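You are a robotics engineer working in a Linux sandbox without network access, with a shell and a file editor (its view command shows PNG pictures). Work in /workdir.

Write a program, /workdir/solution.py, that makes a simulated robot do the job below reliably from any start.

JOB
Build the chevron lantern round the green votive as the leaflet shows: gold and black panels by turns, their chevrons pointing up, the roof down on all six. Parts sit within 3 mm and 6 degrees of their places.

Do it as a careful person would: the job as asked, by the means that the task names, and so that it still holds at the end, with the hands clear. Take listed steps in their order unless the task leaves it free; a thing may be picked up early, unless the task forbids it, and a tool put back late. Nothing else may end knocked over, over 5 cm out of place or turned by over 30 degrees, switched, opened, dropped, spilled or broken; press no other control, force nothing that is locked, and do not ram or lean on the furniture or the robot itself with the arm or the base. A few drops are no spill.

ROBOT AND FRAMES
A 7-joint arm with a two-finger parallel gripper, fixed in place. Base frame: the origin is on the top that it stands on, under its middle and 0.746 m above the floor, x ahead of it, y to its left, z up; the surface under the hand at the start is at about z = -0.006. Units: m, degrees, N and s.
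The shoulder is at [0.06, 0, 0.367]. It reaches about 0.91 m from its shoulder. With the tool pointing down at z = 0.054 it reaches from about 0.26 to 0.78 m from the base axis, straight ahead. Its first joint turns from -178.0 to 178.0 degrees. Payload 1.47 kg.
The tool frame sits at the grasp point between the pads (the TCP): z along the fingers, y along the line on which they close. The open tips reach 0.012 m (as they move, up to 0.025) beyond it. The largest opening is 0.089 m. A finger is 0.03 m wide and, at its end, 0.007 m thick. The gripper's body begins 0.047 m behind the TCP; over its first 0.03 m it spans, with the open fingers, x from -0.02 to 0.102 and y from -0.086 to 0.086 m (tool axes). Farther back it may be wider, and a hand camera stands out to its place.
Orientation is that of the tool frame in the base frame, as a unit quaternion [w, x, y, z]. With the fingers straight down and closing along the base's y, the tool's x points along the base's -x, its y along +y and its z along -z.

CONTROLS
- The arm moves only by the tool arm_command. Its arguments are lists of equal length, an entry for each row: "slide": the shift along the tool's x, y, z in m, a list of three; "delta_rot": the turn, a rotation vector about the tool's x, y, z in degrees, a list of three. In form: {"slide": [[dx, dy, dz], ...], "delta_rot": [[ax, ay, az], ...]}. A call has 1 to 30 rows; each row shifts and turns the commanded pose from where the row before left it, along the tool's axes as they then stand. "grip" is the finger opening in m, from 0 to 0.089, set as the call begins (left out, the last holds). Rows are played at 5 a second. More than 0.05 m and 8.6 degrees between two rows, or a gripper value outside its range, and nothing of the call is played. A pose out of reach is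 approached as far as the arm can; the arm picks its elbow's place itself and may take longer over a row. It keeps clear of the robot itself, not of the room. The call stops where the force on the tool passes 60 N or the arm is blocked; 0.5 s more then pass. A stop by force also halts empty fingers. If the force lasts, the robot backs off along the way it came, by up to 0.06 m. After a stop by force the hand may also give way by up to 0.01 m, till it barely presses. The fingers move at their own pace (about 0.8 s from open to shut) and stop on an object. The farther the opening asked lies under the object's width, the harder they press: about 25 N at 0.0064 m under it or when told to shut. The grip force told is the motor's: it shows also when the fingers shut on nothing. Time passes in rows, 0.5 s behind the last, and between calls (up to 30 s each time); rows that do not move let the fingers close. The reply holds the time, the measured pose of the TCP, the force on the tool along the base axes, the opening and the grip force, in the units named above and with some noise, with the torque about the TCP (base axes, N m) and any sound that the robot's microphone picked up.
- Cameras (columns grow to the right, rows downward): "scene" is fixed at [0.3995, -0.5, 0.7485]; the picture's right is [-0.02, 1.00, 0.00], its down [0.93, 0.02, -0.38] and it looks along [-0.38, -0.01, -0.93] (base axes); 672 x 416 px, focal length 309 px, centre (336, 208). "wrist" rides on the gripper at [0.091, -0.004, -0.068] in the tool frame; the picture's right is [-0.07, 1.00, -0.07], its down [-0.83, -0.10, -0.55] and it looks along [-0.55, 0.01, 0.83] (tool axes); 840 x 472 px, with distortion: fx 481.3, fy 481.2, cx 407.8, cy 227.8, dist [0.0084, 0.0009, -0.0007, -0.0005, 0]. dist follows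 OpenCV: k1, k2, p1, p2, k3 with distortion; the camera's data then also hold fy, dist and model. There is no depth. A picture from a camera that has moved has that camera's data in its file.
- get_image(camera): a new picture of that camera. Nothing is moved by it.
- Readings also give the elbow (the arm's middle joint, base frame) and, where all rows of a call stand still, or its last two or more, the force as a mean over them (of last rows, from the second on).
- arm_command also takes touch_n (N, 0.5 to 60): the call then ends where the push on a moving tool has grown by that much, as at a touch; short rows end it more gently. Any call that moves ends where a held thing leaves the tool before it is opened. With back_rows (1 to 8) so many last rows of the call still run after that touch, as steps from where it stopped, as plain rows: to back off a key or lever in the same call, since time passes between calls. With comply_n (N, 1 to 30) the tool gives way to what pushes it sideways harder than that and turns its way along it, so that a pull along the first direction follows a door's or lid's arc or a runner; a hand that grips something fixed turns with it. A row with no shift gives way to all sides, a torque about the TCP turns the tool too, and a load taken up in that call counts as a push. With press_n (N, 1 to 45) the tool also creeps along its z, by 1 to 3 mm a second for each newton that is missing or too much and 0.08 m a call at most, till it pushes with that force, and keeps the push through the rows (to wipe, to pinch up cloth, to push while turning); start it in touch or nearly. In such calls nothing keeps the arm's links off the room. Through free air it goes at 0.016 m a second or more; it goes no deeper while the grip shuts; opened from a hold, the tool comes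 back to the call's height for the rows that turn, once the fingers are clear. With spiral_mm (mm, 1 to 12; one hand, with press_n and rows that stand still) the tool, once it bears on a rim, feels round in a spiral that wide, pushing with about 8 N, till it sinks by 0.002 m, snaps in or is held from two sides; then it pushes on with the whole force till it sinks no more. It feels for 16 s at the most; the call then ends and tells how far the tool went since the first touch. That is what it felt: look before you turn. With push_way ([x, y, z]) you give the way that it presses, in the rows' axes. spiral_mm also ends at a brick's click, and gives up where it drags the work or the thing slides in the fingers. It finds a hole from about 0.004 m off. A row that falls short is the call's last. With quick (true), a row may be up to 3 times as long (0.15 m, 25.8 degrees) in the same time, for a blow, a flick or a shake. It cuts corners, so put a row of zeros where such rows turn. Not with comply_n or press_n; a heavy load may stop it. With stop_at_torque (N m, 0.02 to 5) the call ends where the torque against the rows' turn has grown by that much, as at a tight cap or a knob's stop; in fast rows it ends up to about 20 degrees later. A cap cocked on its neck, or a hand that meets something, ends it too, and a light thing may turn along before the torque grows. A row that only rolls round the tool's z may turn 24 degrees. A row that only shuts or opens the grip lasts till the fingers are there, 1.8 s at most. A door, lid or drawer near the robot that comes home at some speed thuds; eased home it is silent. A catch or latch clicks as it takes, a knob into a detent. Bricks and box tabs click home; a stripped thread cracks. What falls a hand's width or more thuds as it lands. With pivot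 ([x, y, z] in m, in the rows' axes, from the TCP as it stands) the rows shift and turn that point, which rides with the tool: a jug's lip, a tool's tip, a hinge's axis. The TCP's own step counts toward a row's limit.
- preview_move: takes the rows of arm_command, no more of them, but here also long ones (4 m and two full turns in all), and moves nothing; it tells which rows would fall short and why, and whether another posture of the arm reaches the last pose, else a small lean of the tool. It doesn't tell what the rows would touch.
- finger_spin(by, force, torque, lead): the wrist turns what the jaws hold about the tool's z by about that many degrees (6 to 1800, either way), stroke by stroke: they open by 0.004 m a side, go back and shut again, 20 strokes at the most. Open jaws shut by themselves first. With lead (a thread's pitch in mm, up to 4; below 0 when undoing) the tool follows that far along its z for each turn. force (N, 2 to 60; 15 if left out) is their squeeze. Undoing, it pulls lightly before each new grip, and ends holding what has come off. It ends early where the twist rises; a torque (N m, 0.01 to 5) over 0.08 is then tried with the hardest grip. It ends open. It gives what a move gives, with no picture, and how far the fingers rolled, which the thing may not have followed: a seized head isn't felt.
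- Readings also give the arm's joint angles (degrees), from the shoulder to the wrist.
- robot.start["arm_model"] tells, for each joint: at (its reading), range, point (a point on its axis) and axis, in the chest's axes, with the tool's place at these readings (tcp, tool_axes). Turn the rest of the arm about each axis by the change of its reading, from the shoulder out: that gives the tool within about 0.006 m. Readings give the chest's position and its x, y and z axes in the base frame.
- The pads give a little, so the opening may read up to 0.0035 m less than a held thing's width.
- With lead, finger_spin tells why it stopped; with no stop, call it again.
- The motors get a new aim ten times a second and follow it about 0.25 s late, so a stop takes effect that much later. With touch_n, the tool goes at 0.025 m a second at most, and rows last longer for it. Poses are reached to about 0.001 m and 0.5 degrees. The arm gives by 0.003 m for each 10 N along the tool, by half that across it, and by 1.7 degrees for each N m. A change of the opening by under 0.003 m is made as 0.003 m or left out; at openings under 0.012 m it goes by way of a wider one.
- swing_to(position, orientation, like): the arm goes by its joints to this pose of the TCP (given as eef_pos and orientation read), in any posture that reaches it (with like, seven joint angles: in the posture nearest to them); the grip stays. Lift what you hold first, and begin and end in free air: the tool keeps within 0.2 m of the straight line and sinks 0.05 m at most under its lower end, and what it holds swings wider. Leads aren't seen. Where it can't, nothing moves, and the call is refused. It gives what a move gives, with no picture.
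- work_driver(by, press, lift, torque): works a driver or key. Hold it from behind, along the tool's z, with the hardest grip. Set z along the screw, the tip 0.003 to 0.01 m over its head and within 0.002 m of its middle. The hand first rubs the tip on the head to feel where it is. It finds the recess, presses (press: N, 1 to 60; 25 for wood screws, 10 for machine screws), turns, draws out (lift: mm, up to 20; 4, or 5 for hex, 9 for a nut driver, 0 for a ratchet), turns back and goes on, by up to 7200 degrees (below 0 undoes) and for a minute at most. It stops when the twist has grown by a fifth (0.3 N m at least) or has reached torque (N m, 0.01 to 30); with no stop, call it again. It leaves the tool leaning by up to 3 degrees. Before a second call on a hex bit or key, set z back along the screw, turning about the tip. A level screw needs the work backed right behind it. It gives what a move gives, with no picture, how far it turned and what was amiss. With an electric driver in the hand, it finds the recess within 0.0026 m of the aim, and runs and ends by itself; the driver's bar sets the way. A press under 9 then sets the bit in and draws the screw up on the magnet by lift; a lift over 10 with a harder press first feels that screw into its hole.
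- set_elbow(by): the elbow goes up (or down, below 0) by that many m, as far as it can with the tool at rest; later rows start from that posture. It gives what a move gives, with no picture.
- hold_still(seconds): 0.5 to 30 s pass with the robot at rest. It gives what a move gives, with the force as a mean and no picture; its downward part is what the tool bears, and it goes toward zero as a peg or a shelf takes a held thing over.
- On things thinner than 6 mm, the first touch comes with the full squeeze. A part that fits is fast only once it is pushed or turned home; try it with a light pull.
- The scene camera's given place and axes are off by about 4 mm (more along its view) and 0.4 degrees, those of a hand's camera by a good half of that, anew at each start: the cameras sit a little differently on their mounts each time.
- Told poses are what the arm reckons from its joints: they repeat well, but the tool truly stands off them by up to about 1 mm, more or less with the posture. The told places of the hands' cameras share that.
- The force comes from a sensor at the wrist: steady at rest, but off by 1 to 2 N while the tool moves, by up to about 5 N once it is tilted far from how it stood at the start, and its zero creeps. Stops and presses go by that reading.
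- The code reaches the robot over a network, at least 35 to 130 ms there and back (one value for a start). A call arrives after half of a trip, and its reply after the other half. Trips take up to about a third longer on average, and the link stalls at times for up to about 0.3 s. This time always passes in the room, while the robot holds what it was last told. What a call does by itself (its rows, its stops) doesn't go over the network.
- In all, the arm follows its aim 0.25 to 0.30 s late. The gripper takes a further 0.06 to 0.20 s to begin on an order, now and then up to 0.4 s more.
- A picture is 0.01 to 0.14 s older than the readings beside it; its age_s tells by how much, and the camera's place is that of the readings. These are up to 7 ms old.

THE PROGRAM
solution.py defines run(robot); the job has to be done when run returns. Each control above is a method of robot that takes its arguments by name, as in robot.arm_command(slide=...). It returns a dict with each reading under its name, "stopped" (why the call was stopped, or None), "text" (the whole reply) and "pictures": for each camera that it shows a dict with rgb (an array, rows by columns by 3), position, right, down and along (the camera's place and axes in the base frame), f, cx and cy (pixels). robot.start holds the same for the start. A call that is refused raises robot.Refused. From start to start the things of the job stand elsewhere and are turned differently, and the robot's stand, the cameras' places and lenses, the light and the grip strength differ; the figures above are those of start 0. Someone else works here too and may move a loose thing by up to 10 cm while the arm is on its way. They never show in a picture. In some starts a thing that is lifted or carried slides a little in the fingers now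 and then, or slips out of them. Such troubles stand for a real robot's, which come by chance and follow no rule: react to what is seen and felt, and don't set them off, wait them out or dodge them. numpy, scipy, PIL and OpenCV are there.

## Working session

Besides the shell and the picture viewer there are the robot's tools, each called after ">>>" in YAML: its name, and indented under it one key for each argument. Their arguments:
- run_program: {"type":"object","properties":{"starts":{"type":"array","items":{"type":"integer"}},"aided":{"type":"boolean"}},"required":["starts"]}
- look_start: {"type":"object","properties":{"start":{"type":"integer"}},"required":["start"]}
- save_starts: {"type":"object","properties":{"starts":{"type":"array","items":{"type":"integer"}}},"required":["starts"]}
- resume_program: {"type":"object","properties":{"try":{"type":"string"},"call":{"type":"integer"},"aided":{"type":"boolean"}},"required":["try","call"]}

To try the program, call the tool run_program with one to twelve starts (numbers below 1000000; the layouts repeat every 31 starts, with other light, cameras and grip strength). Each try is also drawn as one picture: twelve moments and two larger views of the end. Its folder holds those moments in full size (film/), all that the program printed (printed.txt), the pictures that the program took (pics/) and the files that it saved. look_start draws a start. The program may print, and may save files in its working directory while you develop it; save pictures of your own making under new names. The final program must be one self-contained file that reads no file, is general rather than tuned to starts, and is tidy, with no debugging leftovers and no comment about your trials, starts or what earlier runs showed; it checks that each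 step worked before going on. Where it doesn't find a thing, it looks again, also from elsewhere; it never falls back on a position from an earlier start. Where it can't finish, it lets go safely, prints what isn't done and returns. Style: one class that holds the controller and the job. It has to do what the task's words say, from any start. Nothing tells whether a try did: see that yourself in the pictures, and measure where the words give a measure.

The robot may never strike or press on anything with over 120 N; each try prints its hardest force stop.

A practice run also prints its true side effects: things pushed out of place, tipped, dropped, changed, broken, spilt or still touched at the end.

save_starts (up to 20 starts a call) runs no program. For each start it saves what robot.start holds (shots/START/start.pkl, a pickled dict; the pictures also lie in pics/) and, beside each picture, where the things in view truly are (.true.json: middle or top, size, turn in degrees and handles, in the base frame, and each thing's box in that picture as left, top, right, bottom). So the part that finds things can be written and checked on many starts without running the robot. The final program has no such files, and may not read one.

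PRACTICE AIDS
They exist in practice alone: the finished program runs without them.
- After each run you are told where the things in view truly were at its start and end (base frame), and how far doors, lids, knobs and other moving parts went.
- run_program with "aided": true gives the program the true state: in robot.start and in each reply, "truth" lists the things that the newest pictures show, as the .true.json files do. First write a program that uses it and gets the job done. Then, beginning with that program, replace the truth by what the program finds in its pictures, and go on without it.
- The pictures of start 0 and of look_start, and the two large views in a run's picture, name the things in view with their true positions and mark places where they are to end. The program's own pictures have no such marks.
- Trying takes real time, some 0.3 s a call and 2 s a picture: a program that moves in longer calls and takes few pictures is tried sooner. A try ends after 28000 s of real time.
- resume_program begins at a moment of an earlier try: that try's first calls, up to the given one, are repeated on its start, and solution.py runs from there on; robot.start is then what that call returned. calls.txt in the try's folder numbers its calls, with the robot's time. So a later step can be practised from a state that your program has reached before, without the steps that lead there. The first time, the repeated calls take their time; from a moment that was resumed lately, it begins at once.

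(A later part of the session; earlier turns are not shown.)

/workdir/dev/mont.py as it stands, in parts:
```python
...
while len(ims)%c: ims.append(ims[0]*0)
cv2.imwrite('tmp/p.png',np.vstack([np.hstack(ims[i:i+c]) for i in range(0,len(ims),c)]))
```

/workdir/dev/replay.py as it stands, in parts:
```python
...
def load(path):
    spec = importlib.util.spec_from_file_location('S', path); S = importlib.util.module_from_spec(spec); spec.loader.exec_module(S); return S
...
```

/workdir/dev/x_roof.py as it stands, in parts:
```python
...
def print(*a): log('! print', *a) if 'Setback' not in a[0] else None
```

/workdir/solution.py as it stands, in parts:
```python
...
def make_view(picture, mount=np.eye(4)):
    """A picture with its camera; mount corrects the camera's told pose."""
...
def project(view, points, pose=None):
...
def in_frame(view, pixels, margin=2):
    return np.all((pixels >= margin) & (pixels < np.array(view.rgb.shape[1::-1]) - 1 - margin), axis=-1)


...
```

>>> run_program:
  starts: [310,312,315,317,320,323,325,328,331,334,337,340]

```text
start 310: the program ran to its end; ended at 324 s after 155 calls; force stops 0; side effects: none; picture: runs/036_start310/film.png
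truly, at the start (base frame, m): green votive middle [0.17, -0.257, 0.028], turned 17.0 degrees; gold chevron panel middle [0.35, -0.455, 0.06], turned 164.0 degrees; black chevron panel middle [0.416, -0.535, 0.06], turned 164.0 degrees; gold chevron panel middle [0.334, -0.512, 0.06], turned 164.0 degrees; black chevron panel middle [0.4, -0.592, 0.06], turned 164.0 degrees; gold chevron panel middle [0.432, -0.478, 0.06], turned 164.0 degrees; black chevron panel middle [0.318, -0.569, 0.06], turned 164.0 degrees; lantern roof middle [-0.086, -0.379, 0.027], turned 25.0 degrees; kitchen scale tare button middle [0.48, 0.136, 0.183], slid to -0.0 (shut 0.0, open 0.002); kitchen scale middle [0.432, 0.226, 0.173], turned -5.0 degrees
truly, at the end (base frame, m): gold chevron panel middle [0.257, -0.438, 0.06], turned 80.0 degrees; black chevron panel middle [0.224, -0.477, 0.06], turned 20.0 degrees; gold chevron panel middle [0.174, -0.468, 0.06], turned 140.0 degrees; black chevron panel middle [0.157, -0.421, 0.06], turned 80.0 degrees; gold chevron panel middle [0.189, -0.382, 0.06], turned 20.0 degrees; black chevron panel middle [0.239, -0.39, 0.06], turned 140.0 degrees; lantern roof middle [0.207, -0.43, 0.14], turned 20.0 degrees; lantern base middle [0.207, -0.429, 0.005], turned 140.0 degrees; panel holder middle [0.376, -0.521, 0.006], turned 164.0 degrees; lantern leaflet middle [0.052, -0.7, 0.12], turned 142.0 degrees
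truly, parts that move: kitchen scale tare button slides from 0 (shut) to 2 (open) mm: -0 at the start, -0 to -0 on the way, -0 at the end
The lantern is built.

start 312: the program ran to its end; ended at 320 s after 153 calls; force stops 0; side effects: none; picture: runs/036_start312/film.png
truly, at the start (base frame, m): green votive middle [0.689, -0.033, 0.031], turned 29.0 degrees; gold chevron panel middle [0.352, 0.178, 0.06], turned -8.0 degrees; black chevron panel middle [0.359, 0.232, 0.06], turned -8.0 degrees; gold chevron panel middle [0.438, 0.22, 0.06], turned -8.0 degrees; black chevron panel middle [0.43, 0.166, 0.06], turned -8.0 degrees; gold chevron panel middle [0.367, 0.286, 0.06], turned -8.0 degrees; black chevron panel middle [0.446, 0.275, 0.06], turned -8.0 degrees; lantern roof middle [0.838, 0.11, 0.03], turned 158.0 degrees; lantern base middle [0.671, 0.09, 0.01], turned 18.0 degrees
truly, at the end (base frame, m): green votive middle [0.672, 0.09, 0.04], turned 40.0 degrees; black chevron panel middle [0.702, 0.125, 0.06], turned -42.0 degrees; black chevron panel middle [0.685, 0.045, 0.06], turned 18.0 degrees; gold chevron panel middle [0.64, 0.056, 0.06], turned -42.0 degrees; black chevron panel middle [0.625, 0.099, 0.06], turned 78.0 degrees; lantern roof middle [0.672, 0.089, 0.135], turned 138.0 degrees; lantern base middle [0.671, 0.09, 0.01], turned 18.0 degrees; panel holder middle [0.399, 0.224, 0.01], turned -8.0 degrees; lantern leaflet middle [0.699, 0.405, 0.125], turned -1.0 degrees
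The lantern is built.

start 315: the program ran to its end; ended at 325 s after 160 calls; force stops 0; side effects: none; picture: runs/036_start315/film.png
truly, at the start (base frame, m): green votive middle [0.541, 0.497, 0.032], turned 108.0 degrees; gold chevron panel middle [0.178, 0.447, 0.063], turned 24.0 degrees; black chevron panel middle [0.257, 0.481, 0.063], turned 24.0 degrees; gold chevron panel middle [0.304, 0.373, 0.063], turned 24.0 degrees; black chevron panel middle [0.28, 0.427, 0.063], turned 24.0 degrees; gold chevron panel middle [0.202, 0.393, 0.063], turned 24.0 degrees; black chevron panel middle [0.225, 0.339, 0.063], turned 24.0 degrees; lantern roof middle [0.517, 0.696, 0.031], turned 178.0 degrees; pump stem middle [-0.078, 0.394, 0.076], turned 58.0 degrees; pump head middle [0.048, 0.338, 0.009], turned 32.0 degrees; pump holder middle [-0.061, 0.421, 0.027], turned 58.0 degrees; panel holder middle [0.242, 0.408, 0.01], turned 24.0 degrees; pump head middle [-0.042, 0.28, 0.009], turned 49.0 degrees; pump collar middle [-0.075, 0.211, 0.008], turned 30.0 degrees; lantern leaflet middle [0.109, 0.78, 0.13], turned 36.0 degrees
truly, at the end (base frame, m): gold chevron panel middle [0.344, 0.539, 0.063], turned 128.0 degrees; black chevron panel middle [0.389, 0.52, 0.063], turned 8.0 degrees; gold chevron panel middle [0.43, 0.551, 0.063], turned 68.0 degrees; black chevron panel middle [0.424, 0.6, 0.063], turned 128.0 degrees; lantern roof middle [0.384, 0.57, 0.144], turned -172.0 degrees; lantern base middle [0.383, 0.57, 0.009], turned 68.0 degrees; panel holder middle [0.242, 0.408, 0.01], turned 23.0 degrees
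The lantern is built.

start 317: the program ran to its end; ended at 310 s after 153 calls; force stops 0; side effects: none; picture: runs/036_start317/film.png
truly, at the start (base frame, m): green votive middle [0.523, 0.045, 0.026], turned -51.0 degrees; gold chevron panel middle [0.264, 0.224, 0.058], turned 18.0 degrees; black chevron panel middle [0.164, 0.254, 0.058], turned 18.0 degrees; gold chevron panel middle [0.245, 0.281, 0.058], turned 18.0 degrees; black chevron panel middle [0.182, 0.198, 0.058], turned 18.0 degrees; gold chevron panel middle [0.145, 0.31, 0.058], turned 18.0 degrees; black chevron panel middle [0.227, 0.337, 0.058], turned 18.0 degrees; lantern roof middle [0.693, 0.37, 0.025], turned -2.0 degrees; panel holder middle [0.205, 0.265, 0.004], turned 18.0 degrees; lantern base middle [0.422, 0.208, 0.003], turned -4.0 degrees; lantern leaflet middle [0.418, 0.575, 0.131], turned 9.0 degrees; pump holder middle [-0.032, 0.289, 0.02], turned 27.0 degrees
truly, at the end (base frame, m): black chevron panel middle [0.464, 0.179, 0.058], turned 56.0 degrees; gold chevron panel middle [0.38, 0.236, 0.058], turned 56.0 degrees; black chevron panel middle [0.426, 0.258, 0.058], turned -4.0 degrees; gold chevron panel middle [0.418, 0.157, 0.058], turned -4.0 degrees; black chevron panel middle [0.377, 0.185, 0.058], turned 115.0 degrees; lantern roof middle [0.422, 0.208, 0.138], turned -4.0 degrees; lantern base middle [0.422, 0.208, 0.003], turned -4.0 degrees; panel holder middle [0.205, 0.265, 0.004], turned 18.0 degrees
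The lantern is built.

start 320: the program ran to its end; ended at 311 s after 153 calls; force stops 0; side effects: none; picture: runs/036_start320/film.png
truly, at the start (base frame, m): green votive middle [0.693, 0.047, 0.032], turned -165.0 degrees; gold chevron panel middle [0.278, 0.191, 0.062], turned 0.0 degrees; black chevron panel middle [0.278, 0.249, 0.062], turned 0.0 degrees; gold chevron panel middle [0.362, 0.307, 0.062], turned 0.0 degrees; black chevron panel middle [0.278, 0.307, 0.062], turned 0.0 degrees; gold chevron panel middle [0.362, 0.191, 0.062], turned 0.0 degrees; black chevron panel middle [0.362, 0.249, 0.062], turned 0.0 degrees; lantern roof middle [0.772, 0.344, 0.03], turned 7.0 degrees; pump stem middle [0.125, 0.327, 0.076], turned -34.0 degrees; pump holder middle [0.099, 0.345, 0.027], turned -34.0 degrees; pump head middle [0.156, 0.239, 0.009], turned 6.0 degrees; panel holder middle [0.32, 0.247, 0.009], turned 0.0 degrees; lantern leaflet middle [0.52, 0.548, 0.139], turned -1.0 degrees
truly, at the end (base frame, m): gold chevron panel middle [0.582, 0.294, 0.062], turned 84.0 degrees; gold chevron panel middle [0.512, 0.344, 0.062], turned 24.0 degrees; gold chevron panel middle [0.505, 0.259, 0.062], turned -36.0 degrees; black chevron panel middle [0.484, 0.303, 0.062], turned 84.0 degrees; lantern roof middle [0.533, 0.299, 0.141], turned 24.0 degrees; lantern base middle [0.533, 0.299, 0.009], turned -36.0 degrees; lantern leaflet middle [0.52, 0.548, 0.139], turned -1.0 degrees; panel holder middle [0.32, 0.247, 0.009], turned 0.0 degrees; pump stem middle [0.125, 0.327, 0.076], turned -34.0 degrees; pump head middle [0.156, 0.239, 0.009], turned 6.0 degrees; pump stem middle [0.073, 0.362, 0.076], turned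 -34.0 degrees
The lantern is built.

start 323: the program ran to its end; ended at 310 s after 153 calls; force stops 0; side effects: none; picture: runs/036_start323/film.png
truly, at the start (base frame, m): green votive middle [0.646, 0.254, 0.027], turned -63.0 degrees; gold chevron panel middle [0.31, 0.34, 0.054], turned 33.0 degrees; black chevron panel middle [0.253, 0.426, 0.054], turned 33.0 degrees; gold chevron panel middle [0.372, 0.381, 0.054], turned 33.0 degrees; black chevron panel middle [0.344, 0.424, 0.054], turned 33.0 degrees; gold chevron panel middle [0.281, 0.383, 0.054], turned 33.0 degrees; black chevron panel middle [0.315, 0.467, 0.054], turned 33.0 degrees; lantern roof middle [0.79, 0.381, 0.026], turned 130.0 degrees; lantern base middle [0.507, 0.41, 0.007], turned 48.0 degrees; panel holder middle [0.314, 0.402, 0.007], turned 33.0 degrees; pump head middle [0.181, 0.285, 0.009], turned 6.0 degrees
truly, at the end (base frame, m): gold chevron panel middle [0.549, 0.424, 0.054], turned 108.0 degrees; black chevron panel middle [0.516, 0.454, 0.054], turned -12.0 degrees; gold chevron panel middle [0.474, 0.44, 0.054], turned 48.0 degrees; black chevron panel middle [0.539, 0.381, 0.054], turned 48.0 degrees; gold chevron panel middle [0.497, 0.368, 0.054], turned -12.0 degrees; black chevron panel middle [0.465, 0.398, 0.054], turned 108.0 degrees; lantern roof middle [0.507, 0.411, 0.124], turned 168.0 degrees; lantern base middle [0.507, 0.411, 0.007], turned 48.0 degrees; panel holder middle [0.314, 0.402, 0.007], turned 33.0 degrees; lantern leaflet middle [0.563, 0.674, 0.122], turned 7.0 degrees; pump head middle [0.181, 0.285, 0.009], turned 6.0 degrees
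The lantern is built.

start 325: the program ran to its end; ended at 308 s after 153 calls; force stops 0; side effects: none; picture: runs/036_start325/film.png
truly, at the start (base frame, m): green votive middle [0.379, 0.294, 0.026], turned 136.0 degrees; gold chevron panel middle [0.713, 0.118, 0.056], turned 179.0 degrees; black chevron panel middle [0.714, 0.175, 0.056], turned 179.0 degrees; gold chevron panel middle [0.628, 0.062, 0.056], turned 179.0 degrees; black chevron panel middle [0.711, 0.06, 0.056], turned 179.0 degrees; gold chevron panel middle [0.63, 0.177, 0.056], turned 179.0 degrees; black chevron panel middle [0.629, 0.119, 0.056], turned 179.0 degrees; lantern roof middle [0.228, 0.14, 0.025], turned 168.0 degrees; lantern base middle [0.448, 0.12, 0.004], turned -135.0 degrees
truly, at the end (base frame, m): gold chevron panel middle [0.413, 0.155, 0.056], turned -135.0 degrees; black chevron panel middle [0.4, 0.107, 0.056], turned -75.0 degrees; black chevron panel middle [0.483, 0.086, 0.056], turned -135.0 degrees; gold chevron panel middle [0.435, 0.073, 0.056], turned 165.0 degrees; black chevron panel middle [0.46, 0.168, 0.056], turned 165.0 degrees; lantern roof middle [0.448, 0.121, 0.135], turned 165.0 degrees; lantern base middle [0.448, 0.12, 0.004], turned -135.0 degrees; lantern leaflet middle [0.519, -0.195, 0.122], turned 173.0 degrees; panel holder middle [0.671, 0.121, 0.004], turned 179.0 degrees
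The lantern is built.

start 328: the program ran to its end; ended at 327 s after 154 calls; force stops 0; side effects: none; picture: runs/036_start328/film.png
truly, at the start (base frame, m): green votive middle [0.73, 0.16, 0.03], turned 85.0 degrees; gold chevron panel middle [0.389, 0.271, 0.057], turned -4.0 degrees; black chevron panel middle [0.392, 0.323, 0.057], turned -4.0 degrees; gold chevron panel middle [0.464, 0.266, 0.057], turned -4.0 degrees; black chevron panel middle [0.471, 0.375, 0.057], turned 176.0 degrees; gold chevron panel middle [0.396, 0.379, 0.057], turned -4.0 degrees; black chevron panel middle [0.468, 0.318, 0.057], turned 176.0 degrees; lantern roof middle [0.824, 0.36, 0.029], turned -3.0 degrees; pump stem middle [0.229, 0.38, 0.075], turned 3.0 degrees; panel holder middle [0.43, 0.323, 0.01], turned -4.0 degrees; pump stem middle [0.168, 0.376, 0.075], turned 3.0 degrees; pump holder middle [0.199, 0.378, 0.027], turned 3.0 degrees; pump head middle [0.183, 0.289, 0.01], turned 2.0 degrees; pump head middle [0.137, 0.271, 0.01], turned 45.0 degrees; lantern base middle [0.619, 0.34, 0.009], turned 10.0 degrees; pump collar middle [0.063, 0.236, 0.009], turned -34.0 degrees
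truly, at the end (base frame, m): green votive middle [0.609, 0.335, 0.038], turned 103.0 degrees; gold chevron panel middle [0.65, 0.32, 0.057], turned 70.0 degrees; gold chevron panel middle [0.575, 0.308, 0.057], turned -50.0 degrees; black chevron panel middle [0.567, 0.351, 0.057], turned -110.0 degrees; gold chevron panel middle [0.601, 0.379, 0.057], turned 9.0 degrees; lantern roof middle [0.609, 0.336, 0.128], turned 10.0 degrees; lantern base middle [0.609, 0.335, 0.009], turned 10.0 degrees; panel holder middle [0.43, 0.323, 0.01], turned -4.0 degrees; lantern leaflet middle [0.647, 0.657, 0.133], turned 12.0 degrees; pump stem middle [0.229, 0.38, 0.075], turned 3.0 degrees; pump stem middle [0.168, 0.376, 0.075], turned 3.0 degrees; pump holder middle [0.199, 0.378, 0.027], turned 3.0 degrees
The lantern is built.

start 331: the program ran to its end; ended at 317 s after 153 calls; force stops 0; side effects: none; picture: runs/036_start331/film.png
truly, at the start (base frame, m): green votive middle [0.476, 0.115, 0.029], turned -95.0 degrees; gold chevron panel middle [0.256, 0.321, 0.06], turned 21.0 degrees; black chevron panel middle [0.178, 0.292, 0.06], turned 21.0 degrees; gold chevron panel middle [0.277, 0.267, 0.06], turned 21.0 degrees; black chevron panel middle [0.218, 0.183, 0.06], turned 21.0 degrees; gold chevron panel middle [0.198, 0.237, 0.06], turned 21.0 degrees; black chevron panel middle [0.297, 0.213, 0.06], turned 21.0 degrees; lantern roof middle [0.645, 0.267, 0.028], turned -88.0 degrees; lantern base middle [0.476, 0.246, 0.007], turned -28.0 degrees; panel holder middle [0.238, 0.25, 0.007], turned 21.0 degrees; lantern leaflet middle [0.426, 0.543, 0.125], turned 7.0 degrees
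truly, at the end (base frame, m): green votive middle [0.477, 0.246, 0.039], turned -80.0 degrees; gold chevron panel middle [0.449, 0.288, 0.06], turned 32.0 degrees; black chevron panel middle [0.501, 0.204, 0.06], turned 32.0 degrees; gold chevron panel middle [0.452, 0.203, 0.06], turned -28.0 degrees; black chevron panel middle [0.499, 0.29, 0.06], turned -28.0 degrees; gold chevron panel middle [0.525, 0.248, 0.06], turned 92.0 degrees; black chevron panel middle [0.426, 0.244, 0.06], turned 92.0 degrees; lantern roof middle [0.476, 0.246, 0.139], turned -88.0 degrees; lantern base middle [0.476, 0.246, 0.007], turned -28.0 degrees; panel holder middle [0.238, 0.25, 0.007], turned 20.0 degrees; lantern leaflet middle [0.426, 0.543, 0.125], turned 7.0 degrees
The lantern is built.

start 334: the program ran to its end; ended at 310 s after 153 calls; force stops 0; side effects: none; picture: runs/036_start334/film.png
truly, at the start (base frame, m): green votive middle [0.756, -0.071, 0.025], turned -110.0 degrees; gold chevron panel middle [0.395, 0.069, 0.056], turned 4.0 degrees; black chevron panel middle [0.39, 0.128, 0.056], turned 4.0 degrees; gold chevron panel middle [0.476, 0.134, 0.056], turned 4.0 degrees; black chevron panel middle [0.481, 0.075, 0.056], turned 4.0 degrees; gold chevron panel middle [0.386, 0.187, 0.056], turned 4.0 degrees; black chevron panel middle [0.472, 0.193, 0.056], turned 4.0 degrees; lantern roof middle [0.882, 0.192, 0.024], turned 1.0 degrees; pump stem middle [0.274, 0.35, 0.069], turned 2.0 degrees; pump stem middle [0.211, 0.349, 0.069], turned 2.0 degrees; panel holder middle [0.433, 0.128, 0.002], turned 4.0 degrees; pump holder middle [0.243, 0.349, 0.019], turned 2.0 degrees; pump head middle [0.258, 0.147, 0.001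], turned 48.0 degrees; pump head middle [0.206, 0.217, 0.001], turned -43.0 degrees; lantern base middle [0.634, 0.124, 0.002], turned -62.0 degrees; lantern leaflet middle [0.782, 0.443, 0.117], turned -6.0 degrees
truly, at the end (base frame, m): green votive middle [0.634, 0.125, 0.034], turned -91.0 degrees; gold chevron panel middle [0.677, 0.097, 0.056], turned 58.0 degrees; gold chevron panel middle [0.635, 0.175, 0.056], turned -2.0 degrees; black chevron panel middle [0.632, 0.074, 0.056], turned -2.0 degrees; gold chevron panel middle [0.589, 0.101, 0.056], turned -62.0 degrees; black chevron panel middle [0.59, 0.151, 0.056], turned 58.0 degrees; lantern roof middle [0.634, 0.125, 0.137], turned -2.0 degrees; lantern base middle [0.634, 0.124, 0.002], turned -62.0 degrees; panel holder middle [0.433, 0.128, 0.002], turned 4.0 degrees; lantern leaflet middle [0.782, 0.443, 0.117], turned -6.0 degrees; pump stem middle [0.274, 0.35, 0.069], turned 2.0 degrees; pump head middle [0.258, 0.147, 0.001], turned 48.0 degrees
The lantern is built.

start 337: the program ran to its end; ended at 306 s after 153 calls; force stops 0; side effects: none; picture: runs/036_start337/film.png
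truly, at the start (base frame, m): green votive middle [0.711, 0.252, 0.023], turned -158.0 degrees; gold chevron panel middle [0.23, 0.194, 0.05], turned -12.0 degrees; black chevron panel middle [0.315, 0.23, 0.05], turned -12.0 degrees; gold chevron panel middle [0.326, 0.281, 0.05], turned -12.0 degrees; black chevron panel middle [0.241, 0.245, 0.05], turned -12.0 degrees; gold chevron panel middle [0.304, 0.179, 0.05], turned -12.0 degrees; black chevron panel middle [0.252, 0.296, 0.05], turned -12.0 degrees; lantern roof middle [0.704, 0.406, 0.022], turned -111.0 degrees; panel holder middle [0.278, 0.235, 0.003], turned -12.0 degrees
truly, at the end (base frame, m): green votive middle [0.492, 0.374, 0.031], turned -138.0 degrees; gold chevron panel middle [0.535, 0.364, 0.05], turned 77.0 degrees; gold chevron panel middle [0.478, 0.416, 0.05], turned 17.0 degrees; gold chevron panel middle [0.46, 0.342, 0.05], turned -43.0 degrees; black chevron panel middle [0.448, 0.383, 0.05], turned 77.0 degrees; lantern roof middle [0.492, 0.373, 0.121], turned -103.0 degrees; lantern leaflet middle [0.359, 0.552, 0.128], turned 17.0 degrees; lantern base middle [0.491, 0.374, 0.002], turned 17.0 degrees; panel holder middle [0.278, 0.235, 0.003], turned -12.0 degrees; pump holder middle [0.068, 0.391, 0.022], turned 9.0 degrees
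The lantern is built.

start 340: the program ran to its end; ended at 302 s after 153 calls; force stops 0; side effects: none; picture: runs/036_start340/film.png
truly, at the start (base frame, m): green votive middle [0.719, 0.141, 0.033], turned -9.0 degrees; gold chevron panel middle [0.334, 0.229, 0.064], turned 22.0 degrees; black chevron panel middle [0.312, 0.283, 0.064], turned 22.0 degrees; gold chevron panel middle [0.369, 0.369, 0.064], turned 22.0 degrees; black chevron panel middle [0.413, 0.261, 0.064], turned 22.0 degrees; gold chevron panel middle [0.29, 0.337, 0.064], turned 22.0 degrees; black chevron panel middle [0.391, 0.315, 0.064], turned 22.0 degrees; lantern roof middle [0.755, 0.287, 0.032], turned 101.0 degrees; lantern base middle [0.544, 0.208, 0.011], turned 16.0 degrees; panel holder middle [0.353, 0.297, 0.011], turned 22.0 degrees
truly, at the end (base frame, m): gold chevron panel middle [0.592, 0.195, 0.064], turned 76.0 degrees; gold chevron panel middle [0.53, 0.256, 0.064], turned 16.0 degrees; gold chevron panel middle [0.509, 0.172, 0.064], turned -44.0 degrees; black chevron panel middle [0.495, 0.221, 0.064], turned 76.0 degrees; lantern roof middle [0.544, 0.207, 0.144], turned 76.0 degrees; lantern base middle [0.544, 0.208, 0.011], turned 16.0 degrees; panel holder middle [0.353, 0.297, 0.011], turned 22.0 degrees; lantern leaflet middle [0.624, 0.512, 0.131], turned -1.0 degrees; pump stem middle [0.141, 0.355, 0.082], turned 6.0 degrees; pump head middle [0.152, 0.231, 0.011], turned 46.0 degrees
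The lantern is built.
```

```bash
cd /workdir && cat > tmp/stem.py <<'E'
import sys; sys.path.insert(0,'.')
import json,glob
from solution import *
ims=[]
for f in sorted(glob.glob('runs/036_start340/pics/*_wrist.png')):
    p=json.load(open(f[:-3]+'json')); im=cv2.imread(f); p['rgb']=im
    v=make_view(p); px=project(v,np.array([[.139,.355,.082],[.139,.355,.15],[.139,.355,.05]]))
    if in_frame(v,px[:1],20).all():
        for q in px: cv2.circle(im,tuple(int(a) for a in q),1,(0,0,255),-1)
        c=cv2.resize(cv2.getRectSubPix(im,(130,130),tuple(map(float,px[0]))),None,fx=1.6,fy=1.6); cv2.putText(c,f[-13:-10],(3,18),0,.6,(0,255,255),2); ims.append(c)
print(len(ims))
ims=ims[:18]
while len(ims)%6: ims.append(ims[0]*0)
cv2.imwrite('tmp/p.png',np.vstack([np.hstack(ims[i:i+6]) for i in range(0,len(ims),6)]))
E
python3 tmp/stem.py
cat > tmp/meas.py <<'E'
import numpy as np
# base x,y,yaw; roof x,y,yaw; panels (colour,x,y,yaw) in mm, from the true end states
D={310:((207,-429,140),(207,-430,20),'g 257 -438 80;b 224 -477 20;g 174 -468 140;b 157 -421 80;g 189 -382 20;b 239 -390 140'),
312:((671,90,18),(672,89,138),'b 702 125 -42;b 685 45 18;g 640 56 -42;b 625 99 78'),
315:((383,570,68),(384,570,-172),'g 344 539 128;b 389 520 8;g 430 551 68;b 424 600 128'),
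317:((422,208,-4),(422,208,-4),'b 464 179 56;g 380 236 56;b 426 258 -4;g 418 157 -4;b 377 185 115'),
320:((533,299,-36),(533,299,24),'g 582 294 84;g 512 344 24;g 505 259 -36;b 484 303 84'),
323:((507,411,48),(507,411,168),'g 549 424 108;b 516 454 -12;g 474 440 48;b 539 381 48;g 497 368 -12;b 465 398 108'),
325:((448,120,-135),(448,121,165),'g 413 155 -135;b 400 107 -75;b 483 86 -135;g 435 73 165;b 460 168 165'),
328:((609,335,10),(609,336,10),'g 650 320 70;g 575 308 -50;b 567 351 -110;g 601 379 9'),
331:((476,246,-28),(476,246,-88),'g 449 288 32;b 501 204 32;g 452 203 -28;b 499 290 -28;g 525 248 92;b 426 244 92'),
334:((634,124,-62),(634,125,-2),'g 677 97 58;g 635 175 -2;b 632 74 -2;g 589 101 -62;b 590 151 58'),
337:((491,374,17),(492,373,-103),'g 535 364 77;g 478 416 17;g 460 342 -43;b 448 383 77'),
340:((544,208,16),(544,207,76),'g 592 195 76;g 530 256 16;g 509 172 -44;b 495 221 76')}
Z={310:(27,140),312:(30,135),315:(31,144),317:(25,138),320:(30,141),323:(26,124),325:(25,135),328:(29,128),331:(28,139),334:(24,137),337:(22,121),340:(32,144)}
w=lambda a:(a+30)%60-30
for s,(b,r,P) in D.items():
    P=[(p.split()[0],*map(float,p.split()[1:])) for p in P.split(';')]
    xy=np.array([p[1:3] for p in P])-b[:2]; R=np.hypot(*xy.T).mean(); i=np.round((np.degrees(np.arctan2(xy[:,1],xy[:,0]))-b[2]-90)/60); a=np.radians(b[2]+90+60*i)
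    print(s,'panel %.1f mm %d deg'%(np.hypot(*(xy-R*np.c_[np.cos(a),np.sin(a)]).T).max(),max(abs(w(p[3]-b[2])) for p in P)),'alternate',len({(int(k)+(p[0]=='g'))%2 for k,p in zip(i,P)})==1,'roof %.1f mm %d deg, height off %.1f'%(np.hypot(r[0]-b[0],r[1]-b[1]),abs(w(r[2]-b[2])),Z[s][1]-Z[s][0]-105*R/47))
E
python3 tmp/meas.py
```

```text
3
310 panel 0.9 mm 0 deg alternate True roof 1.0 mm 0 deg, height off -0.3
312 panel 0.8 mm 0 deg alternate True roof 1.4 mm 0 deg, height off 0.7
315 panel 1.6 mm 0 deg alternate True roof 1.0 mm 0 deg, height off 0.4
317 panel 1.0 mm 1 deg alternate True roof 0.0 mm 0 deg, height off -0.2
320 panel 1.1 mm 0 deg alternate True roof 0.0 mm 0 deg, height off 1.0
323 panel 0.9 mm 0 deg alternate True roof 0.0 mm 0 deg, height off -0.2
325 panel 0.9 mm 0 deg alternate True roof 1.0 mm 0 deg, height off -0.0
328 panel 1.4 mm 1 deg alternate True roof 1.0 mm 0 deg, height off 0.3
331 panel 1.2 mm 0 deg alternate True roof 0.0 mm 0 deg, height off 0.5
334 panel 0.9 mm 0 deg alternate True roof 1.0 mm 0 deg, height off -0.5
337 panel 1.0 mm 0 deg alternate True roof 1.4 mm 0 deg, height off -0.2
340 panel 1.1 mm 0 deg alternate True roof 1.0 mm 0 deg, height off -0.1
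```

View /workdir/tmp/p.png

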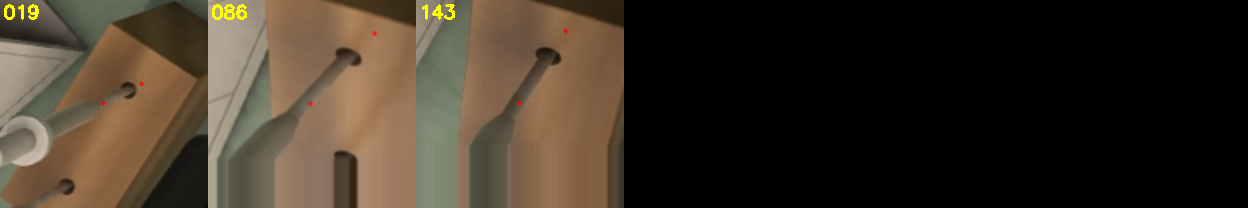

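```bash
cd /workdir && cmp solution.py runs/036_start340/solution.py && echo same && cat runs/036_*/printed.txt | sort | uniq -c && cat runs/03[234]_*/printed.txt | sort | uniq -c
```

```text
same
     12 The lantern is built.
      3 Setback: a part slipped out of the fingers
      1 Setback: the votive does not enter its seat
     36 The lantern is built.
```

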